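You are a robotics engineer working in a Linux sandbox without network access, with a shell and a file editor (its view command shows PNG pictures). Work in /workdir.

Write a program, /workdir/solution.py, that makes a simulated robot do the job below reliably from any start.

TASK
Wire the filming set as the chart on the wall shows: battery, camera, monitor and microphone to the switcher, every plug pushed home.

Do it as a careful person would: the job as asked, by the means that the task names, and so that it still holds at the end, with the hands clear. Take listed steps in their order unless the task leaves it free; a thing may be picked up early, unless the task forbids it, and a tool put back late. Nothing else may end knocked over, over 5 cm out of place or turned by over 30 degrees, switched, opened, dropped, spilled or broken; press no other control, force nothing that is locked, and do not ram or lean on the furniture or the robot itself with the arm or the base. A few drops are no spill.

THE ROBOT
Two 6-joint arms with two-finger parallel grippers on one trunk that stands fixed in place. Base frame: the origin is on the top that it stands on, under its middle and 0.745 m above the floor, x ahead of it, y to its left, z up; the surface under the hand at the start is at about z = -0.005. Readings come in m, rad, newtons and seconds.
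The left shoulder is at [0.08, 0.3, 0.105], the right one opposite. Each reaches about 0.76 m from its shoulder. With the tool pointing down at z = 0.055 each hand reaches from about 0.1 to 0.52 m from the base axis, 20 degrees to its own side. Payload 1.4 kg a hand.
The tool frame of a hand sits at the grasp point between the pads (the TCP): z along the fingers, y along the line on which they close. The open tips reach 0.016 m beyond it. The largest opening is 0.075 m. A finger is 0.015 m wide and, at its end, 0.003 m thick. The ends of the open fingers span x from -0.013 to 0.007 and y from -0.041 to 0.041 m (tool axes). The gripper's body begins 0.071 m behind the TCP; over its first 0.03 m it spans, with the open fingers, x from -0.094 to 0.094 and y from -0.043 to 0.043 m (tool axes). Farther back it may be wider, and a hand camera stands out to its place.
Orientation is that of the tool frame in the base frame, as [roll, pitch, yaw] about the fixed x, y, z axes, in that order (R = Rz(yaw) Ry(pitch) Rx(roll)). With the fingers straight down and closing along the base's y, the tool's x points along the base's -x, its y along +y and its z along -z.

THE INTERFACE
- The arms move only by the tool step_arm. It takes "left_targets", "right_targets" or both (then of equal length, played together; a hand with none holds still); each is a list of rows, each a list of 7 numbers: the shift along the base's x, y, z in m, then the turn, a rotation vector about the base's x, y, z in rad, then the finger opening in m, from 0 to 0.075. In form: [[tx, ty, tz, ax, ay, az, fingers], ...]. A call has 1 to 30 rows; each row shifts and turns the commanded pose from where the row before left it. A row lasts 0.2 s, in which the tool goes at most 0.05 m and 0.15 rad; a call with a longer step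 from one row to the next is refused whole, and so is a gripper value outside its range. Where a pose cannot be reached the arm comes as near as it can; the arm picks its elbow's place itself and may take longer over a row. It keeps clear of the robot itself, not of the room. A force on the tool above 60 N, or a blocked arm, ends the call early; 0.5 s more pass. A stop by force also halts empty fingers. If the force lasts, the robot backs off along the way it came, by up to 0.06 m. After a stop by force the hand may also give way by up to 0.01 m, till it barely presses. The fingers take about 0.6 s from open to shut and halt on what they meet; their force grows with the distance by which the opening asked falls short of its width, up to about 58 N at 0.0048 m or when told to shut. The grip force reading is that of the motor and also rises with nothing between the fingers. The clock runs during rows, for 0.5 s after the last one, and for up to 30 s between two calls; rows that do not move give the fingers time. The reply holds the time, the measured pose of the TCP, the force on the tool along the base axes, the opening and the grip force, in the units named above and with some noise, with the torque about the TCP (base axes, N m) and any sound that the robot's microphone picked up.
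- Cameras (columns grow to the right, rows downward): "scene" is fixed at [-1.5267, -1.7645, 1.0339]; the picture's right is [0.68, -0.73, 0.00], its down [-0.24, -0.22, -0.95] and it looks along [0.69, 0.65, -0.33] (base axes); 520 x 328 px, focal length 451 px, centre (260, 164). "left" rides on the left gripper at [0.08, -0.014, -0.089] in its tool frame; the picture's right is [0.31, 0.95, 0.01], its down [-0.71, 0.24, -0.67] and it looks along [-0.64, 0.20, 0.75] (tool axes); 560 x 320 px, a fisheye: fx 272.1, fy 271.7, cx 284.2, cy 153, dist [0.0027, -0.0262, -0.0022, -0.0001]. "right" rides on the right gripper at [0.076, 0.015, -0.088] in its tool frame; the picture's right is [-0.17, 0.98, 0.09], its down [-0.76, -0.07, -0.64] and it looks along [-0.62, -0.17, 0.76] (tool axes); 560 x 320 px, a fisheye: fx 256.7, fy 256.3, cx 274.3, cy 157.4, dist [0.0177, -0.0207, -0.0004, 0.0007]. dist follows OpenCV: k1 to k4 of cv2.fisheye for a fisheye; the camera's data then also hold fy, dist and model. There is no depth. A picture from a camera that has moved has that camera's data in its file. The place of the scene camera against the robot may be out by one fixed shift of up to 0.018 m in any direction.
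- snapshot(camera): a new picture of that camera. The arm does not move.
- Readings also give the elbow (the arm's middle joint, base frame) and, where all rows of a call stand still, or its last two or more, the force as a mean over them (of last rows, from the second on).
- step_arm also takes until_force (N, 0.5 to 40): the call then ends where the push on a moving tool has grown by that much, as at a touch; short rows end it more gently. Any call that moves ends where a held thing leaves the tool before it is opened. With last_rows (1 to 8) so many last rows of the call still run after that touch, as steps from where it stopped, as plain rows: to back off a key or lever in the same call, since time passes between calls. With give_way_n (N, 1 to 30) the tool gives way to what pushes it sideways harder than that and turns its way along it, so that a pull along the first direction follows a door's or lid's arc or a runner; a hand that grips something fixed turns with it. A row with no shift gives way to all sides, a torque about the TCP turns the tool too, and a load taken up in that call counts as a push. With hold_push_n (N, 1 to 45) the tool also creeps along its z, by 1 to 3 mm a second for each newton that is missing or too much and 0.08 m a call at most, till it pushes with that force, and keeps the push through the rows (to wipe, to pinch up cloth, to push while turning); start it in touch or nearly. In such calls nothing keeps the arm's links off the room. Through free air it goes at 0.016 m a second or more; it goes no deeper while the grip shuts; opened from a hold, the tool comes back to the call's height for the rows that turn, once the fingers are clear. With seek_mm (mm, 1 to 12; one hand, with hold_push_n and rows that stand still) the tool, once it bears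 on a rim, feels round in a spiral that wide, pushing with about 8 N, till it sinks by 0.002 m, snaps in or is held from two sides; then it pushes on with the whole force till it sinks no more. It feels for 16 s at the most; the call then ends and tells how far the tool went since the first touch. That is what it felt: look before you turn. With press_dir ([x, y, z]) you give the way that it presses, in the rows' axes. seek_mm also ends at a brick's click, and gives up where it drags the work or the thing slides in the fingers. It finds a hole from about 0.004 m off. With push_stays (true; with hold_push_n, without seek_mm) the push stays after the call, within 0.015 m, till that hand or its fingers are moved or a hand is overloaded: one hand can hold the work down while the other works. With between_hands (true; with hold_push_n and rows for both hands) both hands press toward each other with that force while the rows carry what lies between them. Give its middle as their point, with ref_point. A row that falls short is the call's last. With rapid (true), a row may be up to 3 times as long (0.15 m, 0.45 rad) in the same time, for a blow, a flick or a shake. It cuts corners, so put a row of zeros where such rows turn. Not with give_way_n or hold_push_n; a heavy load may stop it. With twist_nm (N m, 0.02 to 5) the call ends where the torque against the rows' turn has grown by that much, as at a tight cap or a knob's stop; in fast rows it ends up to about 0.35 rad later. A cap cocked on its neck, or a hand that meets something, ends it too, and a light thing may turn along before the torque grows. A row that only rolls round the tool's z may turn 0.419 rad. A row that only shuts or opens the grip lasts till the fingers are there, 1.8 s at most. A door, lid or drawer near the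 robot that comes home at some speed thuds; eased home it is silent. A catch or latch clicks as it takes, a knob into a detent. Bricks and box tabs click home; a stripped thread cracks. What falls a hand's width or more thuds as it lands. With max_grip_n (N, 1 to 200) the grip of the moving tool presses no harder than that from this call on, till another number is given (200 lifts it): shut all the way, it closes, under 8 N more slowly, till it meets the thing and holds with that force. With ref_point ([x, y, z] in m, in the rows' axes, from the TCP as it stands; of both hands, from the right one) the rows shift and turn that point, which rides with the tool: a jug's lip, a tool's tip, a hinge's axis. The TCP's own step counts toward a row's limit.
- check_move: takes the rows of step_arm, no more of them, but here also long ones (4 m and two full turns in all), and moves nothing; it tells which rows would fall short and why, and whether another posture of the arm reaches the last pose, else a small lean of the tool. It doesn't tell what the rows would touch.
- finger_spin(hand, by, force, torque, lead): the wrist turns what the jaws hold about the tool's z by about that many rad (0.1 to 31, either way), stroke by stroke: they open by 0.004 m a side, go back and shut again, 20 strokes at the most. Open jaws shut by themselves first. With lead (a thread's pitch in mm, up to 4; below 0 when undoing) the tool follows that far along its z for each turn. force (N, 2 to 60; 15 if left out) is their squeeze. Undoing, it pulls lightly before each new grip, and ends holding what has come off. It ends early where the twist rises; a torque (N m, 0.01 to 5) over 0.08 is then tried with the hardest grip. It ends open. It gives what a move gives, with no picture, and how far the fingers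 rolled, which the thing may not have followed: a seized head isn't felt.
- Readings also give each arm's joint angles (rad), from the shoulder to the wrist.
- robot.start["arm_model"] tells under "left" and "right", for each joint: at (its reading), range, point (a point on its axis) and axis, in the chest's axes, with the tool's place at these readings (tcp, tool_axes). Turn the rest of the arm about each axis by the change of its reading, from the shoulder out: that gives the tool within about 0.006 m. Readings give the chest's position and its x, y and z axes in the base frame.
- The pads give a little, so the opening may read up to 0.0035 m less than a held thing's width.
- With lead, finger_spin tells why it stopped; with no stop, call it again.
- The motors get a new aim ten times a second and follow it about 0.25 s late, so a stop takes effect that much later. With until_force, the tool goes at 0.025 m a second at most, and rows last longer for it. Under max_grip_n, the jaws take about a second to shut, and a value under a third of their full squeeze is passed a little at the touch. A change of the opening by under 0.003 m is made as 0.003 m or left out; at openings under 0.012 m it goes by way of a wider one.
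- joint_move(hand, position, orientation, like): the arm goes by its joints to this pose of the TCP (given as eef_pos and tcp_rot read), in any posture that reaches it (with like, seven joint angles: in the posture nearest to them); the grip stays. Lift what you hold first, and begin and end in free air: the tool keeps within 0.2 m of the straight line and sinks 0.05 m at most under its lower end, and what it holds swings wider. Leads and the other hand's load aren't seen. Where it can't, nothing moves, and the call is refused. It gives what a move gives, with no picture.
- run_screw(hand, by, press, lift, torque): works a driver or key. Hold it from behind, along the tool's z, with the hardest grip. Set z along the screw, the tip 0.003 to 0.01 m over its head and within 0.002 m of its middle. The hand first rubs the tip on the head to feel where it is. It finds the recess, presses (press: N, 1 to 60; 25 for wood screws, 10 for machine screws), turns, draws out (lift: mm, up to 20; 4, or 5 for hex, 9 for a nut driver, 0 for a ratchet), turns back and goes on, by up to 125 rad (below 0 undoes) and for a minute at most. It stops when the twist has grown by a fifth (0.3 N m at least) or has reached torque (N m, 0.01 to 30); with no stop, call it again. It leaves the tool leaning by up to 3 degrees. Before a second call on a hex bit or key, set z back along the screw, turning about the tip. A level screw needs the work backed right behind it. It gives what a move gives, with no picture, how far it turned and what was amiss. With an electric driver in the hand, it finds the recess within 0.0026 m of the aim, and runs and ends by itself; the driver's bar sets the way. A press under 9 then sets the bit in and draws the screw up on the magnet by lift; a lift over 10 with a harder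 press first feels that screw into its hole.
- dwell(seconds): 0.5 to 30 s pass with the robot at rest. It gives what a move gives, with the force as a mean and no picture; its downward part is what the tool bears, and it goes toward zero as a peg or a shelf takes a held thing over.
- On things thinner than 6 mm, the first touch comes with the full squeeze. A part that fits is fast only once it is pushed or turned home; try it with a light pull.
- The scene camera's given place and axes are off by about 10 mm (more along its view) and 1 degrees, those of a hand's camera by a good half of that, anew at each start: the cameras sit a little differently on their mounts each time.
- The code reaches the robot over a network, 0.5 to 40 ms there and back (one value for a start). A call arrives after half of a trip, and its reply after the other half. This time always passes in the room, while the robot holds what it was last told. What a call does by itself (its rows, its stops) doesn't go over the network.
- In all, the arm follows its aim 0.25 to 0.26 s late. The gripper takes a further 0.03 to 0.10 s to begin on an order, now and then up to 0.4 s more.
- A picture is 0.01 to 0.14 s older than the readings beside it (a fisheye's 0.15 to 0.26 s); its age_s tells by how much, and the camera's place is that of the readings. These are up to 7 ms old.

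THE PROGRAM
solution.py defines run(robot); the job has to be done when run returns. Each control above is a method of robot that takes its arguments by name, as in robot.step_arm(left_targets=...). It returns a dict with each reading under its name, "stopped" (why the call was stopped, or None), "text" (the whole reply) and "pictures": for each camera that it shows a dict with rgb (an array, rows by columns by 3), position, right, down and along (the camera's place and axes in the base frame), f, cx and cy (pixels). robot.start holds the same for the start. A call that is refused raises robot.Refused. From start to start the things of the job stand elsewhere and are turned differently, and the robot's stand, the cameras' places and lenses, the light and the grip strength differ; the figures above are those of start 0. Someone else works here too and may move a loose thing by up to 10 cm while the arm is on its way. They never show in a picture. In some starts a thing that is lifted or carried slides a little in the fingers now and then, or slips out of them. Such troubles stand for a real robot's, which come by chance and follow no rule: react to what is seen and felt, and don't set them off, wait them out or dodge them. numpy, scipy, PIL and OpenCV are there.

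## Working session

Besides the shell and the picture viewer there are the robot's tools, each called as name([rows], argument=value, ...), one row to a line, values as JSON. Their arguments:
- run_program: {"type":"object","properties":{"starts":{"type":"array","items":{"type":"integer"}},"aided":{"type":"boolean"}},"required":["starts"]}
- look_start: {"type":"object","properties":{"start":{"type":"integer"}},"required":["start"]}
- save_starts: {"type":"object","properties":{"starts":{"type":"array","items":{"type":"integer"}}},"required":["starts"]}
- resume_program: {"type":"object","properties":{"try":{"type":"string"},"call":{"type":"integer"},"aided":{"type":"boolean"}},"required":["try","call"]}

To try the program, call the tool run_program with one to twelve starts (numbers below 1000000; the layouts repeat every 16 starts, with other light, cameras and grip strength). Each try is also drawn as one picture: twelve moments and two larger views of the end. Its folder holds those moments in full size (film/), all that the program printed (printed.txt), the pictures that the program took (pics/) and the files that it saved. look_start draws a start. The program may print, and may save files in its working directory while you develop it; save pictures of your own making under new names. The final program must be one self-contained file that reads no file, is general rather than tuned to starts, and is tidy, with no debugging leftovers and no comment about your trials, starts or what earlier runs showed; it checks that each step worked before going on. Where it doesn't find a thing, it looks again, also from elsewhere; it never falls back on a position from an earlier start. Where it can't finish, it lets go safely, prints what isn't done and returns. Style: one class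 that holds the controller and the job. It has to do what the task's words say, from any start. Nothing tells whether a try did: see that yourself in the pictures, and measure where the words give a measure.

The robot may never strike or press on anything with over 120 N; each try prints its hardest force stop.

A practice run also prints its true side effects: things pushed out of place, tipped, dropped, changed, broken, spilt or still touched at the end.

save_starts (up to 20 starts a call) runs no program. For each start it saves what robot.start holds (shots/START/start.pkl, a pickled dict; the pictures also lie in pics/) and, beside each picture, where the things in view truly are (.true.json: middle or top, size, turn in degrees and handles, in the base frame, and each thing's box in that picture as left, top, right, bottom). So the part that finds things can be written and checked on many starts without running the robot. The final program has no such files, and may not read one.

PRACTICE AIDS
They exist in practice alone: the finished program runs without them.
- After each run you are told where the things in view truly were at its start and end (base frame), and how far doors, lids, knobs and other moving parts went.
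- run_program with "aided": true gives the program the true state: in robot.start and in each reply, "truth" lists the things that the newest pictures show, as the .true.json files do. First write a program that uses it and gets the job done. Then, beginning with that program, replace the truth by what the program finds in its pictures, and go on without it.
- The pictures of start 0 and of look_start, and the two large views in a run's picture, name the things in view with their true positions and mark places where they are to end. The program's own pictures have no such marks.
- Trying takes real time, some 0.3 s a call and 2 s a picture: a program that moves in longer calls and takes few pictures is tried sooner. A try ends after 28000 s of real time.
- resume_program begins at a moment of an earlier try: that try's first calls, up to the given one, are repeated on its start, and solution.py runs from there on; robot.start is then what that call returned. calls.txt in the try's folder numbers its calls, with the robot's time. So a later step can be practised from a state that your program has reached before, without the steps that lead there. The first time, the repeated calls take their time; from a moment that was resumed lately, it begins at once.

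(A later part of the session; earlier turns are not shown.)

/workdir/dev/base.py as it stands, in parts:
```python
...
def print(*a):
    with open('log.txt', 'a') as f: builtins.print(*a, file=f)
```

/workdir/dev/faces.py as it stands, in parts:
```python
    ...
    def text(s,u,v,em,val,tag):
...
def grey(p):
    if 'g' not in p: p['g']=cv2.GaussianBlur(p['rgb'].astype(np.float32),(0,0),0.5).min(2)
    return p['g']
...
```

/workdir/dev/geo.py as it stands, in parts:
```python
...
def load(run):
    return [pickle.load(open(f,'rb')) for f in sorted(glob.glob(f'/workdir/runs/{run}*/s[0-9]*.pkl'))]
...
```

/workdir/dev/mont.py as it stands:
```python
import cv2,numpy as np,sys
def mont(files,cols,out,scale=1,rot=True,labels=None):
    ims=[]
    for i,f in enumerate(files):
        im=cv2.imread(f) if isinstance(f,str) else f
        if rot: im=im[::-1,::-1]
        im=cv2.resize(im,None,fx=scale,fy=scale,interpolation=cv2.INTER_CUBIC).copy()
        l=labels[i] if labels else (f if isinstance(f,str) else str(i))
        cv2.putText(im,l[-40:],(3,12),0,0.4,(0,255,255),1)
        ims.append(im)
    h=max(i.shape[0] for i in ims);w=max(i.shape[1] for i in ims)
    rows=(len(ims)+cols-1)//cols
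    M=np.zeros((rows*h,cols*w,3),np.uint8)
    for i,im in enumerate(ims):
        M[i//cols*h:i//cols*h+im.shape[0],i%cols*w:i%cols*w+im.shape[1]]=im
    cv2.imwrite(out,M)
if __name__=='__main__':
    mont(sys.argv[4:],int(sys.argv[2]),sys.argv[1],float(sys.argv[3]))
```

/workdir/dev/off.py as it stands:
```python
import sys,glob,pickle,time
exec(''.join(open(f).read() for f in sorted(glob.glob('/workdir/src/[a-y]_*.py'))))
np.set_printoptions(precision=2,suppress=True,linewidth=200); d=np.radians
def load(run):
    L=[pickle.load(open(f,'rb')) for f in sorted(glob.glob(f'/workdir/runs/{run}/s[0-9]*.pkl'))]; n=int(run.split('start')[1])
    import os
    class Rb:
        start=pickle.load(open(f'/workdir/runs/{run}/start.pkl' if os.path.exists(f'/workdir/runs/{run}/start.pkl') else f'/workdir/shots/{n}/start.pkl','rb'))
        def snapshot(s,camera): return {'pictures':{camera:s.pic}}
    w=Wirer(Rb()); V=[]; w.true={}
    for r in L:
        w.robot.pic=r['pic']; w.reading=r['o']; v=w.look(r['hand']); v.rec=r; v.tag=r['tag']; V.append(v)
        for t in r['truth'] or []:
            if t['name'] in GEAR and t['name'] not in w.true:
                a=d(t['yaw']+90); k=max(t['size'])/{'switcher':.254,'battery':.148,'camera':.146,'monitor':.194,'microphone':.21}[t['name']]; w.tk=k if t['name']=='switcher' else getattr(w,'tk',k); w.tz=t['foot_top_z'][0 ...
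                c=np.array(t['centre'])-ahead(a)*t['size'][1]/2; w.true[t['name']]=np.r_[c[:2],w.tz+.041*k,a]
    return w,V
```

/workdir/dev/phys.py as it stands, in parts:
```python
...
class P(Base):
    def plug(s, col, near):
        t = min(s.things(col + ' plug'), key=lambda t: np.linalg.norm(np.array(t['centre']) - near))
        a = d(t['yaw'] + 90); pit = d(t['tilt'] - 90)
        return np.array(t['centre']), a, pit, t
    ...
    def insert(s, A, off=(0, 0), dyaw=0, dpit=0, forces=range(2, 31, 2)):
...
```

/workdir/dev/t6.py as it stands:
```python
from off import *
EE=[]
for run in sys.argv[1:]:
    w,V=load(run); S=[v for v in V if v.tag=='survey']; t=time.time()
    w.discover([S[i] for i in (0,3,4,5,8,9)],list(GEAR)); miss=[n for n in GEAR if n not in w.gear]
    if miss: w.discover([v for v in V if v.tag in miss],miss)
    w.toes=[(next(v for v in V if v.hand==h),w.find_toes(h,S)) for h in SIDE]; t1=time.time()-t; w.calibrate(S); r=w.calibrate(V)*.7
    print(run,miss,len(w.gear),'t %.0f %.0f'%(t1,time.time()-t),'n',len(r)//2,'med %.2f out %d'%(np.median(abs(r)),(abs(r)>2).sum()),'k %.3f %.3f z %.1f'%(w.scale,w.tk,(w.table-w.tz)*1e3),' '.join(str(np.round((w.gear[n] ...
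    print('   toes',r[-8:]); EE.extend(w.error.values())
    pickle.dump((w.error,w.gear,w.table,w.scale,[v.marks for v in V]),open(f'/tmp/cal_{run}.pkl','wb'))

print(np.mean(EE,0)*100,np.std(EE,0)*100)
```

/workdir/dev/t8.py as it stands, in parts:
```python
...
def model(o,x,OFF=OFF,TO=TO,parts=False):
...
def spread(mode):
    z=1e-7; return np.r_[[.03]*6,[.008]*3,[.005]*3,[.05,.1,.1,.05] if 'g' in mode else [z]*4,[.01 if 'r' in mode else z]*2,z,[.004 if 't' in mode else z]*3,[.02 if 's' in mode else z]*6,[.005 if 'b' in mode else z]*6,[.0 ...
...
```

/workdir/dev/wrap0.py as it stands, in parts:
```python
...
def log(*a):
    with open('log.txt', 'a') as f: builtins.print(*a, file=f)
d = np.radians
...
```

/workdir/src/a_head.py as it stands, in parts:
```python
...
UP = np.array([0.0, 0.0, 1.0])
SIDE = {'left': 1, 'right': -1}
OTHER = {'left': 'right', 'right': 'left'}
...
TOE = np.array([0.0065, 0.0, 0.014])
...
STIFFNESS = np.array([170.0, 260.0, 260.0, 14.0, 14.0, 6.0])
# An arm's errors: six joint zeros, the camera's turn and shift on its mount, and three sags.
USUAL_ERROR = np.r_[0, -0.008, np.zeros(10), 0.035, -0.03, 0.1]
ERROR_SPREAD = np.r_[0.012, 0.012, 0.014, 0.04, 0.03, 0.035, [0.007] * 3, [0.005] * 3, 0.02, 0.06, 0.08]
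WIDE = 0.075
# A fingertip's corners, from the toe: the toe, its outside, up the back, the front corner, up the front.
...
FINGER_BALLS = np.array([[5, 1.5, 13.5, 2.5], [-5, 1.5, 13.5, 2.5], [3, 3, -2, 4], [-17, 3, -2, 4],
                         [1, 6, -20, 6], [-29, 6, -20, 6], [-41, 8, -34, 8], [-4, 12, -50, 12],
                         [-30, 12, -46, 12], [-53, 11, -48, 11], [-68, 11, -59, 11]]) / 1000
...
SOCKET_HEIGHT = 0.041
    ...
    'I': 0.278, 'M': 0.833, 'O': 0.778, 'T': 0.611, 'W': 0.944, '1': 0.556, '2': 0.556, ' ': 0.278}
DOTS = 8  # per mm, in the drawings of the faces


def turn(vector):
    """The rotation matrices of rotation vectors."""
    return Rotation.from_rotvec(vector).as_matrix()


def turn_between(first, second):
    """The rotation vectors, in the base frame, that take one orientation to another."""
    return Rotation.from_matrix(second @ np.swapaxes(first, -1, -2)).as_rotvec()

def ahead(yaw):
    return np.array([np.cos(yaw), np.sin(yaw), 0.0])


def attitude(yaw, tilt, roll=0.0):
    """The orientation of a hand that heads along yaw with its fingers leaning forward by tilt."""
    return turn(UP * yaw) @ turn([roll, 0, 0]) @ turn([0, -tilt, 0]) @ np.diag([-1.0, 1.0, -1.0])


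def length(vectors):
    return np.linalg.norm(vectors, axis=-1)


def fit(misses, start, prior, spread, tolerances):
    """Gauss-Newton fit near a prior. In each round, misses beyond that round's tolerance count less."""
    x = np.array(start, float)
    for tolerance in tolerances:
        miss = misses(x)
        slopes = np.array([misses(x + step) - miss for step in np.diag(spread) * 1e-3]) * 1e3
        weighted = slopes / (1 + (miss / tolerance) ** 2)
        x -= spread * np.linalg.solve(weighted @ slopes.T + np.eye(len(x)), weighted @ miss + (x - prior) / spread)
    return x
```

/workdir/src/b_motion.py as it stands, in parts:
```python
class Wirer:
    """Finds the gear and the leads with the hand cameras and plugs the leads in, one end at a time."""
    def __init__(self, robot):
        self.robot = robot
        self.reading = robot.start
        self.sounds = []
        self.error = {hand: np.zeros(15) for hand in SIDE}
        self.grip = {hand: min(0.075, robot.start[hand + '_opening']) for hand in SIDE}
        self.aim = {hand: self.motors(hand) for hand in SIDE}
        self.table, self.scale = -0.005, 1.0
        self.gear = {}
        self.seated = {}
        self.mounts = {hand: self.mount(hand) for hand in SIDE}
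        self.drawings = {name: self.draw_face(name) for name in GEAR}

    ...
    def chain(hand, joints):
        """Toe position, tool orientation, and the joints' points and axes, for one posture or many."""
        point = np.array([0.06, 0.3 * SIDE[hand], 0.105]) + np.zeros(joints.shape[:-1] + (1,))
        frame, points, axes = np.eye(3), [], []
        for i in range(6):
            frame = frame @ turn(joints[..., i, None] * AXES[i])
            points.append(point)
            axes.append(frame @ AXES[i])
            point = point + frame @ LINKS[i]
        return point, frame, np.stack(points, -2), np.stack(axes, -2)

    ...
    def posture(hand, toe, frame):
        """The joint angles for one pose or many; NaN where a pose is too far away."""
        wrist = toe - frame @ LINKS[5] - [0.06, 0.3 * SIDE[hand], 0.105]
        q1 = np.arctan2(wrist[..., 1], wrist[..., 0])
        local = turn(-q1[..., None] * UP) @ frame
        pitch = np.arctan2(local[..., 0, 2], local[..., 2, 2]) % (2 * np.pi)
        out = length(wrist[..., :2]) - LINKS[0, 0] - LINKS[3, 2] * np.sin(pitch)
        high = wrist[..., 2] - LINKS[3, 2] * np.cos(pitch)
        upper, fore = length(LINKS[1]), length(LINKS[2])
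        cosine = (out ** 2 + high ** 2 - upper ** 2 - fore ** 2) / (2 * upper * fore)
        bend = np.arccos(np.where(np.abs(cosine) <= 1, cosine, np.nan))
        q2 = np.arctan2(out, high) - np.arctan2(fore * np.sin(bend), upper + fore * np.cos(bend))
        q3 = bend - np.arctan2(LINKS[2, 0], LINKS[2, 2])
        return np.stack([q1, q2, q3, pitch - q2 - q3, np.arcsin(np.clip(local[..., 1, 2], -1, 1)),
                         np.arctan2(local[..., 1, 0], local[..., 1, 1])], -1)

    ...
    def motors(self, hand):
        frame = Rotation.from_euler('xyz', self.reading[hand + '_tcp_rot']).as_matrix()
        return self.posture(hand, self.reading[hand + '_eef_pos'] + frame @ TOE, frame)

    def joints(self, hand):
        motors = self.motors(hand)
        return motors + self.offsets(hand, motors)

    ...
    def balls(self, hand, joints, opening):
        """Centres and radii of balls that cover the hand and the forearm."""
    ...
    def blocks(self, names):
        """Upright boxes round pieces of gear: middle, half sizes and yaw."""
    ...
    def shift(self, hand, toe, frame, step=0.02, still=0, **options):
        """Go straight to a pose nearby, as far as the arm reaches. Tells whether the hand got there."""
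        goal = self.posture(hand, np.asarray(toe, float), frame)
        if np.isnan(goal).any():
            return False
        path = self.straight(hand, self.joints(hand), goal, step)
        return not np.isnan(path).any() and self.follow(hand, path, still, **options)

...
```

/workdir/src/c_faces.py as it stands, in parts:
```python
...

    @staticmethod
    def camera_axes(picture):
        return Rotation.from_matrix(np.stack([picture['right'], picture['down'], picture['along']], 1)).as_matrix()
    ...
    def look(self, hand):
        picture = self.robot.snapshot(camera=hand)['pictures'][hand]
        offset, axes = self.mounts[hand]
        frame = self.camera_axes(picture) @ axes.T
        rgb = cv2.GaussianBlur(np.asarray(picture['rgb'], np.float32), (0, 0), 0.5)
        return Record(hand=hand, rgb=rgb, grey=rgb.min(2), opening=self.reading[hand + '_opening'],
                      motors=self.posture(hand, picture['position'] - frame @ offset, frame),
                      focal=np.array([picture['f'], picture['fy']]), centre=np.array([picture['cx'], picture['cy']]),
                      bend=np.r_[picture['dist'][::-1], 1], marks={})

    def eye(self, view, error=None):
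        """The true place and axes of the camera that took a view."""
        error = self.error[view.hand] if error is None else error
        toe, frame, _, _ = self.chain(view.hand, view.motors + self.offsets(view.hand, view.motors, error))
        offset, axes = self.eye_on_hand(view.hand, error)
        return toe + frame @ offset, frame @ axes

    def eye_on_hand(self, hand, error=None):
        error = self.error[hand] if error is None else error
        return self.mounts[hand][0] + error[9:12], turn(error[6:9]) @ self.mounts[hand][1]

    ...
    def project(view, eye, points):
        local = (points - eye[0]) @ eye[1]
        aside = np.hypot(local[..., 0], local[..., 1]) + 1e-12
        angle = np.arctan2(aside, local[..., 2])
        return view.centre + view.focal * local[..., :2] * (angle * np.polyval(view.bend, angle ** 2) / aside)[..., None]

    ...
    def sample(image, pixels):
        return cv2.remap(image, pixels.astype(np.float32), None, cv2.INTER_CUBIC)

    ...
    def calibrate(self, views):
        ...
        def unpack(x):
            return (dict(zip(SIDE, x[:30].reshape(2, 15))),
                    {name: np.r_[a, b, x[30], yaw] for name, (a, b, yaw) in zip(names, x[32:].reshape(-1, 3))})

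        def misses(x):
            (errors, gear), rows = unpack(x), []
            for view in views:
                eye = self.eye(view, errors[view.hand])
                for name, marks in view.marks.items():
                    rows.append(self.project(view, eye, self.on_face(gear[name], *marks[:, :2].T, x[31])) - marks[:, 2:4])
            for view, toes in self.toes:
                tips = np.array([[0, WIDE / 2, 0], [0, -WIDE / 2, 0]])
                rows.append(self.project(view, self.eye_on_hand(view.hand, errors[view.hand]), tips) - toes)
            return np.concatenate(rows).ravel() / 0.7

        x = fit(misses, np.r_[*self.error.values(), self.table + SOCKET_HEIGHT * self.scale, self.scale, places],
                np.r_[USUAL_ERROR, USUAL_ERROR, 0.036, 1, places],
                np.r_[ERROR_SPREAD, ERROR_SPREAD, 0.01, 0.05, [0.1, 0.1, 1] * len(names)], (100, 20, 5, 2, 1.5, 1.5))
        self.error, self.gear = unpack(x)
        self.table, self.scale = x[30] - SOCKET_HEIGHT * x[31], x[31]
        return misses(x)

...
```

```bash
cd /workdir/dev; cat > t11.py <<'E'
from t8 import *
import t8
def run(mode,ref,tsp=.0015):
    sp=spread(mode); sp[19:22]*=tsp/.004; X=[];R=[];T=[];C=0
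    for o in D:
        s=SIDE[o['h']]; rf=ref[s<0] if len(ref)==2 else ref; q0=Wirer.posture(o['h'],np.array(rf)*[1,s,1],attitude(0,0))
        def f(x):
            x=x.copy(); x[19:22]+=Wirer.chain(o['h'],q0)[0]-Wirer.chain(o['h'],q0+x[:6])[0]; return model(o,x)
        x=fit(f,np.zeros(54),0,sp,(200,20,3,2,2)); X.append(x); r=f(x); R.append(r[:-4]*.7); T.append(r[-4:]); C+=np.sum(2*np.log(1+(r/2)**2))+.5*np.sum((x/sp)**2)
    R=np.concatenate(R); X=np.array(X); print(mode,ref,'med %.3f p90 %.2f toe %.2f cost %.0f'%(np.median(abs(R)),np.percentile(abs(R),90),np.std(T),C),X[:,19:22].mean(0)*1e3,X[:,19:22].std(0)*1e3,X[:,12:16].mean(0)*100,X[:,12:16].std(0)*100); return X
for ref in ([.3,.3,.03],[.3,.1,.03],[.3,.2,.12],[.4,.15,.03],[.35,.3,.12],[[.4,.3,.12],[.3,.24,.12]],[.3,.3,.2]): run('grt',ref,.01)
E
OMP_NUM_THREADS=1 python t11.py
```

```text
grt [0.3, 0.3, 0.03] med 0.247 p90 0.72 toe 1.14 cost 1585 [ 2.62  0.19 -0.59] [2.94 2.05 3.18] [ 3.08 -4.87 15.14  4.63] [1.27 4.67 6.94 2.89]
grt [0.3, 0.1, 0.03] med 0.248 p90 0.72 toe 1.13 cost 1589 [ 1.89 -0.04 -0.75] [2.68 6.21 3.83] [ 3.08 -4.89 15.15  4.65] [1.26 4.66 6.94 2.87]
grt [0.3, 0.2, 0.12] med 0.248 p90 0.72 toe 1.14 cost 1586 [ 2.21  0.03 -0.61] [1.98 3.74 3.45] [ 3.08 -4.89 15.14  4.65] [1.27 4.69 6.94 2.91]
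grt [0.4, 0.15, 0.03] med 0.248 p90 0.72 toe 1.13 cost 1587 [ 1.97 -0.01 -0.82] [2.35 3.97 4.29] [ 3.08 -4.89 15.14  4.64] [1.26 4.67 6.94 2.89]
grt [0.35, 0.3, 0.12] med 0.248 p90 0.72 toe 1.14 cost 1585 [ 2.53  0.15 -0.64] [1.98 1.76 3.65] [ 3.08 -4.89 15.14  4.65] [1.27 4.69 6.94 2.91]
grt [[0.4, 0.3, 0.12], [0.3, 0.24, 0.12]] med 0.248 p90 0.72 toe 1.14 cost 1585 [ 2.37 -0.09 -0.7 ] [1.99 2.49 3.41] [ 3.08 -4.9  15.14  4.65] [1.27 4.7  6.94 2.91]
grt [0.3, 0.3, 0.2] med 0.247 p90 0.72 toe 1.14 cost 1585 [ 2.48  0.19 -0.59] [1.94 2.05 3.2 ] [ 3.09 -4.91 15.13  4.66] [1.27 4.71 6.94 2.93]
```

```bash
cd /workdir/dev; python - <<'E'
def sub(f,*pairs):
    s=open(f).read()
    for a,b in zip(pairs[::2],pairs[1::2]):
        assert s.count(a)==1,(a,s.count(a)); s=s.replace(a,b)
    open(f,'w').write(s)
open('/workdir/dev/ed.py','w').write('''def sub(f,*pairs):
    import glob
    f=glob.glob('/workdir/src/'+f+'_*.py')[0] if len(f)==1 else f
    s=open(f).read()
    for a,b in zip(pairs[::2],pairs[1::2]):
        assert s.count(a)==1,(a,s.count(a)); s=s.replace(a,b)
    open(f,'w').write(s)
def method(name,text):
    """replace a whole method (with its decorator) in whichever src file holds it"""
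    import glob,re
    for f in glob.glob('/workdir/src/*.py'):
        s=open(f).read(); m=re.search(r'(    @\\w+\\n)?    def '+name+r'\\(.*?(?=\\n    (def |@|# ---)|\\Z)',s,re.S)
        if m:
            open(f,'w').write(s[:m.start()]+text.strip('\\n')+'\\n'*bool(text)+s[m.end()+(not text):]); return
    raise KeyError(name)
''')
from ed import *
sub('a',"""# An arm's errors: six joint zeros, the camera's turn and shift on its mount, and three sags.
USUAL_ERROR = np.r_[0, -0.008, np.zeros(10), 0.035, -0.03, 0.1]
ERROR_SPREAD = np.r_[0.012, 0.012, 0.014, 0.04, 0.03, 0.035, [0.007] * 3, [0.005] * 3, 0.02, 0.06, 0.08]
""","""# An arm's errors: six joint zeros, the camera's turn and shift on its mount, three sags, the foot's shift.
NO_ERROR = np.zeros(18)
USUAL_ERROR = np.r_[np.zeros(12), 0.037, -0.04, 0.14, 0.002, 0, 0.003]
ERROR_SPREAD = np.r_[0.012, 0.012, 0.014, 0.04, 0.03, 0.035, [0.007] * 3, [0.005] * 3, 0.015, 0.04, 0.07, 0.003, 0.003, 0.004]
# The readings are about right in the middle of an arm's reach, so its foot makes up for the joint zeros.
FOOT_PER_ZERO = np.array([[0, -0.015, 0.24, 0.254, 0, 0], [-0.29, 0, 0, 0, -0.18, -0.05], [0, 0.27, 0.21, -0.05, 0, 0]])
""")
sub('b',"np.zeros(15) for hand","NO_ERROR for hand",
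'''    @staticmethod
    def chain(hand, joints):''','''    def foot(self, hand, error):
        error = self.error[hand] if error is None else error
        return [0.06, 0.3 * SIDE[hand], 0.105] + FOOT_PER_ZERO @ error[:6] + error[15:]

    def chain(self, hand, joints, error=None):''',
"point = np.array([0.06, 0.3 * SIDE[hand], 0.105]) + np","point = self.foot(hand, error) + np",
'''    @staticmethod
    def posture(hand, toe, frame):''','''    def posture(self, hand, toe, frame, error=None):''',
"LINKS[5] - [0.06, 0.3 * SIDE[hand], 0.105]","LINKS[5] - self.foot(hand, error)",
"+ frame @ TOE, frame)","+ frame @ TOE, frame, NO_ERROR)")
sub('c',"frame @ offset, frame),","frame @ offset, frame, NO_ERROR),",
"view.motors, error))","view.motors, error), error)",
"x[:30].reshape(2, 15)","x[:36].reshape(2, 18)","x[30], yaw] for name, (a, b, yaw) in zip(names, x[32:]","x[36], yaw] for name, (a, b, yaw) in zip(names, x[38:]",".T, x[31]))",".T, x[37]))",
"x[30] - SOCKET_HEIGHT * x[31], x[31]","x[36] - SOCKET_HEIGHT * x[37], x[37]")
E
(OMP_NUM_THREADS=1 python t6.py 016_start{0,1,4,5,7} > /tmp/a.txt 2>&1 & OMP_NUM_THREADS=1 python t6.py 016_start{9,13,14,15} > /tmp/b.txt 2>&1; wait); cat /tmp/a.txt /tmp/b.txt
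```

```text
016_start0 [] 5 t 8 13 n 455 med 0.34 out 5 k 1.031 1.031 z -1.9 [-2.8 -0.3  0.6] [-6.6 -3.2 -1.1] [-4.9 -0.6 -0.4] [-2.3  0.4  0.1] [-0.1  0.5  0.2]
   toes [-0.35 -1.36 -0.55 -1.25 -0.71  1.1  -0.36 -2.65]
016_start1 [] 5 t 8 13 n 471 med 0.25 out 0 k 1.004 1.008 z -4.4 [-1.9 -0.6 -0.4] [ 0.  -2.3 -0.3] [-1.7 -1.3 -0.8] [-2.1  1.1 -0.6] [-1.9  2.3 -0.2]
   toes [ 0.46 -0.62 -0.24 -0.96 -0.12 -0.22 -0.79 -0.26]
016_start4 ['battery'] 5 t 9 13 n 406 med 0.23 out 1 k 0.991 0.992 z -2.9 [-1.   1.6  0.4] [ 1.1 -0.7  1.6] [-0.7 -0.1 -0.1] [-1.2  1.9  0.1] [0.3 3.5 0.1]
   toes [-1.16  0.14 -0.46 -3.56 -0.56 -0.93 -0.76 -0.08]
016_start5 ['battery'] 4 t 9 13 n 401 med 0.31 out 0 k 1.006 1.008 z -2.3 [-1.9 -2.4  0.6] [-1.5 -3.   0.1] [-1.5 -0.4 -1.1] [-0.3 -0.4  0. ]
   toes [-1.29 -0.39 -1.29  0.24  0.03 -0.3  -0.83 -1.33]
016_start7 ['microphone'] 5 t 9 13 n 410 med 0.25 out 1 k 0.985 0.988 z -3.9 [-2.1 -1.8  0.4] [-0.4 -3.  -0.5] [-1.9 -2.6 -0.6] [-2.5  0.3 -0.2] [-1.4  2.5 -3.4]
   toes [ 1.35  0.35  0.26 -0.79  0.89 -0.58 -1.   -0.5 ]
[-0.04 -0.66  0.35  0.79  0.57  0.51 -0.21 -0.15 -0.28 -0.23 -0.08  0.14  4.4  -5.07 17.79  0.2   0.    0.32] [0.86 0.81 0.76 4.45 2.5  3.04 0.36 0.62 0.63 0.54 0.45 0.51 0.93 1.71 3.76 0.09 0.2  0.1 ]
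016_start9 [] 5 t 8 13 n 464 med 0.34 out 6 k 1.052 1.059 z 0.3 [-1.3  0.  -0.1] [-1.6 -2.  -1.4] [-0.9 -0.5 -0.6] [-0.6  1.5  0.2] [ 0.6  1.8 -0.2]
   toes [ 1.43 -4.    0.11 -3.62 -0.56 -4.98 -1.17 -3.24]
016_start13 [] 5 t 8 13 n 498 med 0.36 out 3 k 1.053 1.055 z -1.6 [-1.5  0.5  0.1] [-1.8 -1.1  0.3] [-2.5 -0.5 -0.6] [-0.4  2.1 -0.3] [-1.8  2.8  1.4]
   toes [-0.67 -2.61 -0.27 -2.35  0.53 -1.11 -0.94 -0.93]
016_start14 ['microphone'] 5 t 9 14 n 446 med 0.30 out 1 k 1.023 1.024 z -3.2 [-3.   0.4 -0.2] [-1.5 -0.8  0.3] [-3.1 -1.4  0.1] [-2.7  0.9 -0.3] [-1.8  2.2 -0.5]
   toes [ 0.12 -0.13 -0.2   0.06 -1.06 -2.13 -0.18 -1.31]
016_start15 [] 5 t 8 13 n 517 med 0.29 out 0 k 1.020 1.020 z -2.2 [-1.4 -0.5  0.8] [-1.4  0.4 -1.5] [-2.7 -0.4  0.1] [-1.2  0.4  0.5] [-0.4  2.   0.2]
   toes [-1.24 -0.87  0.01 -0.57  0.74 -0.97 -0.32  0.15]
[ 0.02 -0.39 -0.06 -0.35  0.32 -1.27  0.4  -0.26 -0.34  0.01  0.31 -0.01  3.71 -3.14 15.05  0.2  -0.    0.31] [0.91 0.48 0.84 3.19 2.48 2.85 0.48 0.49 0.45 0.25 0.2  0.31 1.1  2.44 8.59 0.05 0.21 0.22]
```

```bash
cd /workdir; python - <<'E'
import sys; sys.path.insert(0,'dev')
from geo import *
from mont import mont
ims=[];lab=[]
def add(run,i,cx,cy,w=120,h=80):
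    L=load(run); im=L[i]['pic']['rgb'][::-1,::-1,::-1]; x=int(cx-w/2);y=int(cy-h/2); x=max(0,x);y=min(max(0,y),320-h)
    ims.append(im[y:y+h,x:x+w][::-1,::-1]); lab.append(f'{run} {i}')
add('016_start0',1,(1310-896)/1.6,460/1.6); add('016_start0',1,(1490-896)/1.6,375/1.6); add('013_start3',11,140+(930-572)/2.2,90+(1250-880)/2.2)
add('013_start12',4,140+230/2.2,90+180/2.2); add('013_start12',5,140+230/2.2,90+180/2.2); add('013_start12',6,140+230/2.2,90+180/2.2)
add('013_start12',13,140+230/2.2,90+170/2.2); add('015_start6',4,270,150); add('015_start6',11,270,150)
mont(ims,3,'view/a.png',4.5,labels=lab)
E
```

```text
(no output)
```

View /workdir/view/a.png

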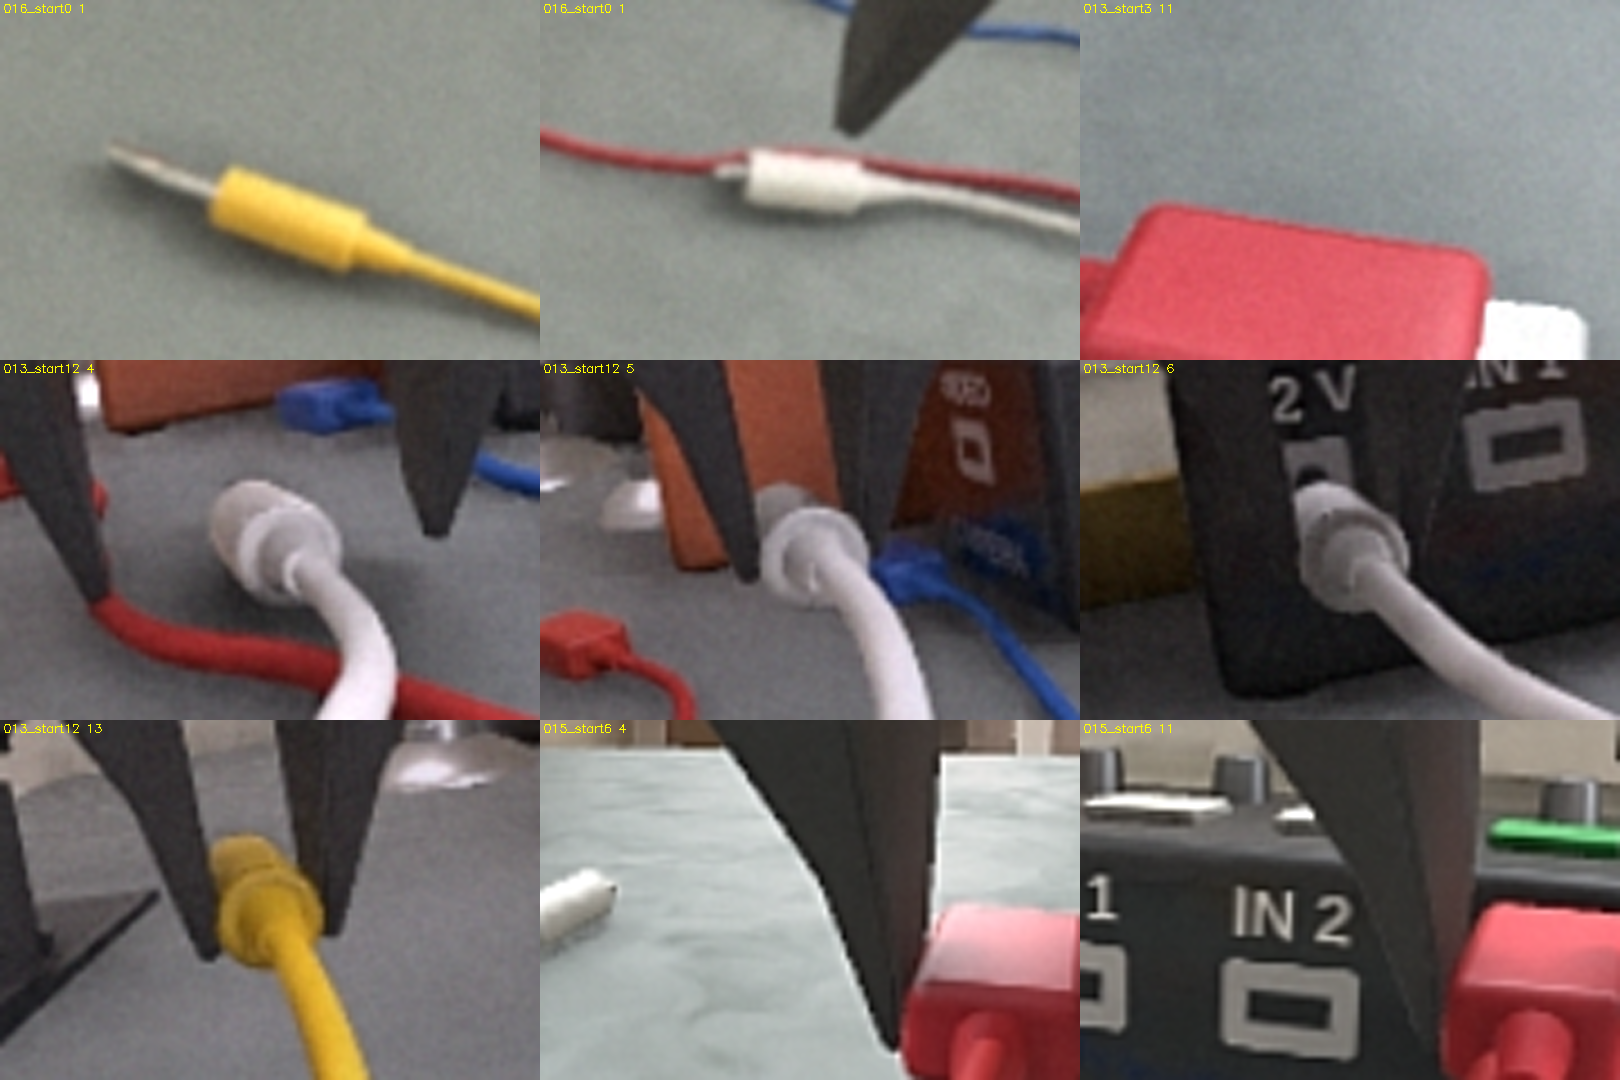

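```bash
cd /workdir/dev; python - <<'E'
from ed import *
sub('a',"""DOTS = 8  # per mm, in the drawings of the faces
""","""DOTS = 8  # per mm, in the drawings of the faces

# The leads, in mm at nominal size: half sizes of a plug's body, the length of its metal tip, and the mix
# of red, green and blue that brings out its colour.
LEADS = {
    'white': Record(kind='power', half=(13.5, 6.65, 6.65), tip=8.5, tint=(0.33, 0.33, 0.33)),
    'red': Record(kind='video', half=(13.5, 9.85, 6.2), tip=9, tint=(1.6, -2.1, 0.5)),
    'blue': Record(kind='video', half=(13.5, 9.85, 6.2), tip=9, tint=(-0.9, -0.9, 1.8)),
    'yellow': Record(kind='sound', half=(13.5, 6.65, 6.65), tip=28.5, tint=(-0.3, 2.0, -1.7)),
}
""",
'''def fit(misses''','''def circle(count):
    angles = np.arange(count) * 2 * np.pi / count
    return np.stack([np.cos(angles), np.sin(angles)], -1)


def grid(*values):
    """All combinations of these values, one to a row."""
    return np.stack(np.meshgrid(*values, indexing='ij'), -1).reshape(-1, len(values))


def climb(score, start, spread, rounds=7, count=300):
    """Random search for the best score, narrowing round the best trials. Returns the score and its place."""
    random = np.random.default_rng(0)
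    trials = start + spread * random.uniform(-1, 1, (3 * count, len(spread)))
    for _ in range(rounds):
        scores = score(trials)
        best = trials[np.argsort(-scores)[:20]]
        steps = best[random.integers(20, size=count)] - best[random.integers(20, size=count)]
        trials = np.vstack([best, best[random.integers(8, size=count)] + steps * random.random((count, 1))])
    return scores.max(), best[0]


def fit(misses''',
"    return np.array([np.cos(yaw), np.sin(yaw), 0.0])","    return np.stack([np.cos(yaw), np.sin(yaw), 0.0 * yaw], -1)")
sub('c',"marks={})","marks={}, paints={})",
"        return cv2.remap(image, pixels.astype(np.float32), None, cv2.INTER_CUBIC)",
"""        rows = pixels.astype(np.float32).reshape(len(pixels), -1, 2)
        return cv2.remap(image, rows, None, cv2.INTER_CUBIC).reshape(pixels.shape[:-1] + image.shape[2:])""")
s=open('/workdir/src/c_faces.py').read().rstrip('\n')+'\n\n'; open('/workdir/src/c_faces.py','w').write(s)
E
cat > ../src/d_leads.py <<'E'
    # ---------------------------------------------------------------- finding the leads

    def cover(self, view, eye, solids):
        """The pixels that convex solids cover, each given by points on its surface."""
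        mask = np.zeros(view.grey.shape, np.uint8)
        for points in solids:
            points = points[(points - eye[0]) @ eye[1][:, 2] > 0.25 * length(points - eye[0])]
            if len(points):
                cv2.fillConvexPoly(mask, cv2.convexHull(self.project(view, eye, points).round().astype(np.int32)), 1)
        return mask > 0

    @staticmethod
    def skin(centres, radii):
        ways = grid(*[[-1, -0.001, 1]] * 3)
        return (centres[:, None] + radii[:, None, None] * ways / length(ways)[:, None]).reshape(-1, 3)

    def finger_cover(self, view, sides=(1, -1), margin=0.0015):
        finger = self.skin(FINGER_BALLS[:, :3] - TOE + [0, view.opening / 2, 0], FINGER_BALLS[:, 3] + margin)
        return self.cover(view, self.eye_on_hand(view.hand), [finger * [1, side, 1] for side in sides])

    def paint(self, view):
        """Work out where a view shows the table, and how much each pixel there looks like each lead."""
        if view.paints:
            return view.paints
        eye, solids = self.eye(view), []
        rays = self.rays(view, eye, np.stack(np.meshgrid(*map(np.arange, view.grey.shape[::-1])), -1))
        view.ranges = (eye[0][2] - self.table - 0.006) / np.maximum(-rays[..., 2], 1e-3)
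        view.ground = eye[0] + rays * view.ranges[..., None]
        for name in self.gear:
            for box in np.array(self.blocks([name])):
                solids.append(box[:3] + grid(*[np.linspace(-1, 1, 5)] * 3) * (box[3:6] + 0.003) @ turn(UP * box[6]).T)
                solids[-1][:, 2] = np.maximum(solids[-1][:, 2], self.table + 0.012 * (name != 'battery'))
        centres, radii = view.other_arm
        solids += [self.skin(centres[part], radii[part]) for part in np.split(np.arange(len(radii)), [11, 22, 35])]
        bare = ((view.ranges < 0.55) & (rays[..., 2] < -0.25) & (cv2.erode(view.rgb.max(2), np.ones((5, 5))) > 12)
                & ~self.cover(view, eye, solids) & ~self.finger_cover(view))
        view.bare = bare.astype(np.float32)
        rgb = view.rgb / (np.median(view.rgb[bare], 0) if bare.any() else 128)
        for colour, lead in LEADS.items():
            view.paints[colour] = np.clip(2.5 * (rgb @ np.float32(lead.tint)) / (rgb.max(2) + 0.15) - 0.75, 0, 1) * bare
        light = np.where(bare, rgb.min(2), 1)
        usual = cv2.medianBlur(np.clip(100 * light, 80, 255).astype(np.uint8), 61) / np.float32(100)
        view.paints['white'] = np.clip((light / usual - 1.06) / 0.16, 0, 1) * bare
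        return view.paints

    def plug_shape(self, colour):
        """Points on the edges of a plug's body: x towards its tip, y to the left, z up."""
        half = np.array(LEADS[colour].half)
        if LEADS[colour].kind == 'video':
            signs, ways = grid(*[[-1, 1]] * 3), grid(*[[0, 1]] * 3)[1:]
            points = signs[:, None] * (half - 1.8 + 1.8 * ways / length(ways)[:, None])
        else:
            points = half * np.array([np.c_[np.full(24, end), circle(24)] for end in (-1, 1)])
        return points.reshape(-1, 3) * self.scale / 1000

    def outline(self, view, eye, points, count):
        """Pixels along the outlines of sets of points, with their outward normals and the length each stands for."""
        pixels = self.project(view, eye, points)
        corners = np.take_along_axis(pixels, np.argmax(pixels @ circle(24).T, -2)[..., None], -2)[..., None, :]
        sides = np.roll(corners, -1, -3) - corners
        spans = length(sides) + 1e-9
        return corners + sides * (np.arange(count)[:, None] + 0.5) / count, sides[..., ::-1] * [1, -1] / spans[..., None], spans / count

    def plug_score(self, view, colour, places):
        """How well plugs that lie at these places (x, y, yaw) fit a view, from 0 to 1."""
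        eye, paint = self.eye(view), self.paint(view)[colour]
        middles = np.c_[places[:, :2], np.full(len(places), self.table + 0.0065)][:, None]
        pixels, normals, spans = self.outline(view, eye, middles + self.plug_shape(colour) @ turn(-places[:, 2:] * UP), 3)
        edge = sum(self.sample(paint, pixels - gap * normals) - self.sample(paint, pixels + gap * normals)
                   for gap in (1, 0.003 * view.focal[0] / length(middles[0, 0] - eye[0]))) / 2
        along = np.array([0, -0.024, -0.03, -0.036, 0.028, 0.034])[:, None]
        axis = self.sample(paint, self.project(view, eye, middles + along * ahead(places[:, 2:])))
        return 0.7 * (edge * spans).sum((1, 2)) / spans.sum((1, 2)) / 3 + axis @ [0.1, 0.08, 0.07, 0.05, -0.1, -0.1]

    def trace(self, view, colour, place):
        """Follow the cord from a plug for as long as it shows: x, y and the yaw back to the plug, every 10 mm."""
        eye, paints = self.eye(view), self.paint(view)
        hidden = np.maximum(1 - view.bare, sum(paints.values()) - paints[colour])
        point, yaw = np.r_[place[:2], self.table + 0.003] - 0.025 * ahead(place[2]), place[2]
        cord, bends, blind = [], np.radians(np.arange(-40, 41, 4)), 0
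        while blind < 4 and len(cord) < 40:
            pixels = self.project(view, eye, point - np.linspace(0.006, 0.018, 5)[:, None, None] * ahead(yaw + bends))
            seen, unseen = (self.sample(image, pixels).mean(0) for image in (paints[colour], hidden))
            best = np.argmax(np.convolve(seen, [0.1, 0.25, 0.3, 0.25, 0.1], 'same') - 0.2 * np.abs(bends))
            if seen[best] + unseen[best] < 0.3:
                break
            yaw += bends[best]
            point = point - 0.01 * ahead(yaw)
            blind = 0 if seen[best] > 0.3 else blind + 1
            if not blind:
                cord.append([*point[:2], yaw])
        return np.reshape(cord, (-1, 3))

    def find_plugs(self, view, colour):
        """The plugs of this colour that lie on the table in a view, the clearest first."""
        paint, plugs = self.paint(view)[colour], []
        depth = cv2.distanceTransform((paint > 0.5).astype(np.uint8), cv2.DIST_L2, 5) * view.ranges / view.focal[0]
        for _ in range(8):
            pixel = np.unravel_index(np.argmax(depth), depth.shape)
            if depth[pixel] < 0.004:
                break
            middle = view.ground[pixel]
            depth[length(view.ground - middle) < 0.02] = 0
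            score, place = climb(lambda places: self.plug_score(view, colour, places),
                                 np.r_[middle[:2], 0], np.array([0.008, 0.008, np.pi]), count=120)
            if score > 0.4:
                plugs.append(Record(colour=colour, place=place, score=score, view=view, cord=self.trace(view, colour, place)))
        return sorted(plugs, key=lambda plug: -plug.score)

E
cat > t12.py <<'E'
from off import *
from mont import mont
COL=dict(red=(0,0,255),blue=(255,80,0),white=(255,255,255),yellow=(0,230,230))
def truth(w,v,col):
    out=[]
    for t in v.rec['truth']:
        if t['name']==col+' plug': a=d(t['yaw']+90); c=np.array(t['centre'])-ahead(a)*(t['size'][2]/2-.0275*w.scale); out.append(np.r_[c[:2],a])
    return out
if __name__=='__main__':
  ims=[]
  for run in sys.argv[2:]:
    w,V=load(run); w.error,w.gear,w.table,w.scale,M=pickle.load(open(f'/tmp/cal_{run}.pkl','rb'))
    for i in eval(sys.argv[1]):
        v=[v for v in V if v.tag=='survey'][i]; t=time.time(); s=f'{run} {i}'; P=w.paint(v); im=v.rgb[...,::-1]*(.5+.5*v.bare[...,None]); im2=sum(P[c][...,None]*COL[c] for c in P)+40*v.bare[...,None]; im=im.clip(0,255).astype(np.uint8).copy()
        for col in LEADS:
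            T=truth(w,v,col); s+=f' |{col[0]}{len(T)}'
            for p in w.find_plugs(v,col):
                e=min((p.place-t for t in T),key=lambda e:length(e[:2]),default=np.ones(3))
                s+=' %.2f/%d'%(p.score,len(p.cord))+('(%.0f,%.0f)'%(length(e[:2])*1e3,(np.degrees(e[2])+180)%360-180) if length(e[:2])<.015 else 'X')
                px,_,_=w.outline(v,w.eye(v),np.r_[p.place[:2],w.table+.0065]+w.plug_shape(col)@turn(-p.place[2]*UP),1); cv2.polylines(im,[(px[:,0]*16).astype(np.int32)],True,(0,255,0),1,cv2.LINE_AA,4)
                for c in p.cord: cv2.circle(im,tuple(w.project(v,w.eye(v),np.r_[c[:2],w.table+.003]).round().astype(int)),1,(0,255,0),-1)
        print(s,'t%.1f'%(time.time()-t)); ims+=[im,im2.clip(0,255).astype(np.uint8)]
  mont(ims[:16],4,'/workdir/view/a.png',.85)
E
python - <<'E'
from ed import *
sub('c',"marks={}, paints={})","marks={}, paints={},\n                      other_arm=self.balls(OTHER[hand], self.joints(OTHER[hand]), self.grip[OTHER[hand]]))")
E
OMP_NUM_THREADS=1 python t12.py "[1,2,6,7]" 016_start{0,9,4,5,7,13,14,15,1}
```

```text
016_start0 1 |w2 0.64/2X 0.60/8X 0.59/8X 0.53/18X 0.50/7X 0.49/14X 0.49/25X 0.43/32X |r2 0.77/15(7,-2) 0.76/19(10,1) 0.45/1(11,151) |b2 0.83/8(4,-4) 0.54/1X |y2 0.69/6(2,-0) t0.4
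016_start0 2 |w2 0.81/33(6,1) 0.72/15X 0.71/2X 0.68/2X 0.66/1X 0.64/2X 0.64/4X 0.64/13X |r2 0.89/40(1,2) 0.79/22(3,1) 0.60/2X 0.48/1(12,154) |b2 0.85/32(1,-3) 0.59/0(6,161) |y2 0.53/7(7,3) t0.5
016_start0 6 |w2 0.97/40(4,2) 0.97/40(4,2) 0.80/40(2,-2) 0.62/1(15,-166) |r2 0.91/22(5,2) 0.59/1X |b2 0.83/3(3,-0) |y2 0.53/32(6,2) t0.3
016_start0 7 |w2 |r2 0.88/11(1,1) 0.56/1X |b2 0.86/39(1,-1) 0.48/0(13,155) |y2 0.73/32(8,-0) 0.69/32(7,-3) t0.3
016_start9 1 |w2 0.68/12X 0.67/15X 0.64/11X 0.63/11X 0.62/10X 0.59/3X 0.59/3X 0.59/8X |r2 0.86/40(3,3) 0.80/40(5,3) 0.59/40(7,3) 0.52/1(14,-161) |b2 0.90/2(3,1) 0.57/0X |y2 0.87/19(7,0) 0.85/19(9,0) t0.5
016_start9 2 |w2 0.73/0X 0.72/2X 0.72/2X 0.72/1X 0.62/3X 0.50/4X 0.47/5X 0.47/0X |r2 0.87/10(3,3) 0.82/27(2,2) 0.81/10(4,4) |b2 0.89/40(3,1) 0.79/40(1,2) 0.78/40(1,4) 0.72/40(7,1) |y2 0.88/32(3,1) t0.6
016_start9 6 |w2 0.68/40(5,4) 0.64/1X 0.59/1X 0.56/2X 0.49/40X |r2 0.89/32(4,-3) |b2 0.76/37(3,-2) 0.75/37(3,-1) |y2 0.90/5(4,0) 0.90/5(4,-0) t0.4
016_start9 7 |w2 0.96/40(5,-1) 0.76/1(9,174) 0.64/3X 0.57/40(5,-3) 0.57/1(14,173) 0.48/5X 0.48/5X |r2 0.82/40(6,1) 0.75/40(9,0) 0.64/1(9,158) |b2 0.79/28(2,2) |y2 0.89/3(3,1) 0.66/1(15,175) t0.5
016_start4 1 |w2 0.66/16X 0.65/2X 0.65/3X 0.63/1X 0.60/9X 0.58/40X 0.56/40X 0.50/18X |r2 0.83/40(1,-3) 0.81/40(2,-3) 0.80/26(1,2) |b2 0.86/1(1,-3) 0.55/0(5,158) |y2 0.80/1(2,-1) 0.77/0(2,1) t0.5
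016_start4 2 |w2 0.88/40(3,1) 0.86/40(2,1) 0.71/4X 0.64/20X 0.63/1X 0.61/17X 0.54/0X 0.53/40(14,-0) |r2 0.88/40(4,0) 0.87/40(2,2) 0.76/40(4,5) 0.54/1(9,159) |b2 0.90/40(3,-2) 0.90/40(2,1) 0.68/0(4,-171) 0.62/0(3,-171) |y2 0.75/0(0,1) t0.6
016_start4 6 |w2 0.99/40(8,0) 0.94/40(5,3) 0.90/40(2,-0) 0.78/40(7,1) |r2 0.91/29(7,2) |b2 0.78/0(2,2) 0.53/0X |y2 t0.3
016_start4 7 |w2 0.97/31(4,0) 0.49/0X |r2 0.55/40(5,3) 0.46/40X |b2 0.89/22(2,-0) |y2 0.87/20(4,-1) 0.84/20(2,-2) t0.3
016_start5 1 |w2 0.89/40(3,3) 0.88/22X 0.85/40(6,3) 0.69/21X 0.67/1X 0.66/15X 0.64/1X 0.56/1X |r2 0.41/13X |b2 0.90/18(4,2) 0.76/15(2,-2) 0.52/1X |y2 0.85/40(3,-2) 0.85/40(3,-0) 0.70/40(8,2) t0.7
016_start5 2 |w2 0.92/34(1,-3) 0.67/26X 0.62/1X 0.54/21X 0.49/1X 0.48/2X |r2 0.90/40(2,1) 0.56/4X 0.52/4X 0.51/3X 0.51/2X 0.50/10X 0.46/16X 0.43/9X |b2 0.93/40(4,4) 0.92/40(1,1) 0.63/0(6,175) |y2 0.80/26(5,1) 0.62/0(1,174) t0.6
016_start5 6 |w2 0.74/1X 0.72/1(4,4) |r2 0.87/18(6,3) |b2 |y2 0.74/31(4,2) t0.3
016_start5 7 |w2 0.95/40(2,2) 0.78/23(5,0) 0.68/2X |r2 0.88/32(2,-0) 0.53/0(14,156) |b2 0.87/17(1,2) |y2 0.76/40(2,1) 0.74/40(3,-0) 0.62/40(14,-1) t0.4
016_start7 1 |w2 0.67/31X 0.62/2X 0.58/40X 0.56/5X 0.56/27X 0.53/4X 0.53/7X 0.51/23X |r2 0.82/7(6,1) |b2 0.61/0(7,176) |y2 0.89/40(5,-0) t0.4
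016_start7 2 |w2 0.62/1X 0.61/0X 0.60/14X 0.59/40X 0.59/3X 0.55/12X 0.51/31X 0.50/31X |r2 0.86/7(4,1) 0.53/6X |b2 0.75/40(2,3) 0.70/14(1,0) |y2 0.85/40(5,-1) 0.70/1(1,173) 0.65/40(15,-4) t0.5
016_start7 6 |w2 1.00/40(6,3) 1.00/40(6,3) 0.86/8X 0.66/40(3,-1) 0.59/2X 0.56/2X |r2 0.92/27(3,0) 0.85/6(3,1) 0.79/5(3,7) 0.60/2(15,171) |b2 0.83/40(2,-1) 0.53/40X |y2 0.83/37(3,-1) 0.68/0(3,-169) 0.47/38X t0.5
016_start7 7 |w2 0.72/40(12,3) 0.66/5X 0.64/6X 0.63/9X 0.61/8X 0.53/10(12,146) 0.43/3X 0.43/3X |r2 0.91/40(2,2) 0.88/40(2,5) 0.70/0(3,-172) 0.62/0(1,-162) |b2 0.86/32(1,-1) 0.55/0(6,-48) 0.48/0X |y2 0.88/31(4,-0) 0.66/1(13,168) t0.5
016_start13 1 |w2 0.71/5X 0.69/16X 0.67/33X 0.65/7X 0.60/2X 0.59/4X 0.59/1X 0.57/20X |r2 0.89/36(4,-1) 0.52/1X |b2 0.89/9(2,2) 0.63/0(3,171) 0.59/22(3,5) 0.49/1X |y2 0.63/8(13,1) t0.5
016_start13 2 |w2 0.65/16X 0.64/9X 0.64/13X 0.63/4X 0.58/8X 0.56/0X 0.55/4X 0.53/9X |r2 0.80/40(4,2) 0.72/40(3,-2) 0.71/40(6,2) 0.56/1(11,-167) 0.56/0(13,156) |b2 0.91/36(1,2) 0.61/1X 0.42/0(7,94) |y2 t0.5
016_start13 6 |w2 0.72/39(5,0) 0.59/2X |r2 0.93/36(6,-0) 0.62/2(6,174) 0.42/36X |b2 0.51/33(7,-7) 0.51/33(7,-6) |y2 0.86/24(2,1) 0.85/24(3,2) t0.4
016_start13 7 |w2 0.94/3(6,-1) 0.94/3(6,-1) 0.62/27(6,7) 0.62/26(1,-1) 0.54/1X 0.44/1X |r2 0.90/27(5,2) 0.61/1(10,161) |b2 0.93/12(2,2) 0.87/19(4,-3) 0.61/0(6,-156) |y2 0.76/2(5,4) t0.5
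016_start14 1 |w2 0.71/3X 0.69/14X 0.68/9X 0.64/1X 0.64/27X 0.63/1X 0.56/0X 0.55/3X |r2 0.92/28(3,1) 0.71/1(6,-170) |b2 0.88/40(2,-0) 0.82/40(5,-0) 0.66/40(1,-9) 0.59/1(7,-170) |y2 t0.5
016_start14 2 |w2 0.93/33(1,3) 0.75/9X 0.70/15X 0.69/33X 0.68/32X 0.67/5X 0.66/3X 0.65/7X |r2 0.90/20(2,2) 0.58/2X |b2 0.84/40(2,-2) 0.72/40(3,0) 0.59/1(11,-162) 0.52/1(14,171) |y2 0.90/24(5,-1) 0.73/1(9,174) t0.6
016_start14 6 |w2 0.82/10(3,5) 0.82/10(3,4) 0.74/22(7,-3) 0.74/22(7,-2) |r2 0.89/30(4,1) |b2 0.60/27(6,2) |y1 0.86/23(1,2) t0.3
016_start14 7 |w2 0.93/40(3,-0) 0.92/40(2,1) 0.74/40(4,2) 0.74/40(4,2) 0.73/7X 0.71/6X 0.62/3X 0.58/10X |r2 0.87/40(4,1) 0.86/40(1,3) 0.85/40(0,-1) 0.64/0(8,164) |b2 0.87/16(0,3) 0.68/17(4,2) 0.60/0(2,-172) 0.51/1X |y2 0.87/7(2,1) 0.65/1(13,-170) t0.6
016_start15 1 |w2 0.57/2X 0.55/9X 0.53/40X 0.51/7X 0.50/2X 0.47/8X 0.46/19X 0.43/7X |r2 0.89/3(3,1) 0.85/34(1,0) 0.60/2X 0.53/1(14,161) |b2 0.60/0(4,87) |y2 0.64/0(3,-178) 0.64/0(3,-176) t0.5
016_start15 2 |w2 0.92/40(2,-1) 0.92/40(2,0) 0.88/40(6,-0) 0.78/8X 0.67/34X 0.65/26X 0.65/2X 0.61/7X |r2 0.89/29(1,1) 0.56/1(13,-166) |b2 0.87/23(1,-0) 0.85/23(1,2) |y2 0.84/17(1,-1) 0.82/17(2,2) t0.6
016_start15 6 |w2 0.89/40(3,-2) 0.75/39(8,4) 0.54/18X 0.53/9X 0.52/16X 0.51/17X |r2 0.87/26(5,3) 0.56/0X |b2 0.87/11(2,2) 0.54/0X |y2 0.82/4(1,1) 0.80/4(7,5) 0.79/4(8,1) 0.59/1X t0.5
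016_start15 7 |w2 0.98/40(4,-1) 0.90/40(2,0) 0.90/40(2,1) 0.90/40(2,3) 0.54/6X 0.52/5X 0.51/5X 0.45/0X |r2 0.87/40(0,1) 0.53/0(14,160) 0.43/40X |b2 0.88/38(1,1) 0.59/0(1,-165) |y2 0.85/6(2,0) 0.77/5(7,1) t0.5
016_start1 1 |w2 0.67/2X 0.64/3X 0.64/4X 0.56/8X 0.56/5X 0.53/4X 0.52/7X 0.51/18X |r2 0.89/17(6,4) 0.52/1X |b2 0.58/28(4,2) 0.42/1X |y2 0.72/18(7,-0) 0.66/18(11,-1) t0.5
016_start1 2 |w2 0.79/40(5,2) 0.74/7X 0.67/4X 0.67/5X 0.64/35(11,-2) 0.60/2X 0.60/2X 0.56/1X |r2 0.88/29(3,1) |b2 0.86/19(1,-1) 0.72/14(5,-3) |y2 0.46/32X t0.4
016_start1 6 |w2 0.97/40(6,1) 0.96/40(6,1) 0.71/3X 0.66/40(1,1) 0.56/1X 0.43/7X |r2 0.89/40(2,3) 0.88/40(3,2) 0.59/1(13,171) 0.41/8X |b2 0.87/40(2,-1) 0.61/40(2,-3) |y2 0.87/40(2,-0) 0.85/40(7,-1) 0.70/40(10,0) 0.62/2(11,-174) t0.6
016_start1 7 |w2 0.95/33(2,-1) 0.88/32(1,1) 0.54/13X 0.53/13X 0.52/11X 0.49/10X 0.47/4X |r2 0.91/40(3,3) 0.89/40(1,4) 0.61/1X 0.50/1X |b2 0.92/40(1,3) 0.91/40(1,-1) 0.89/40(1,-1) 0.85/40(2,-7) |y2 0.85/23(2,-0) 0.85/23(2,1) 0.51/21X t0.7
```

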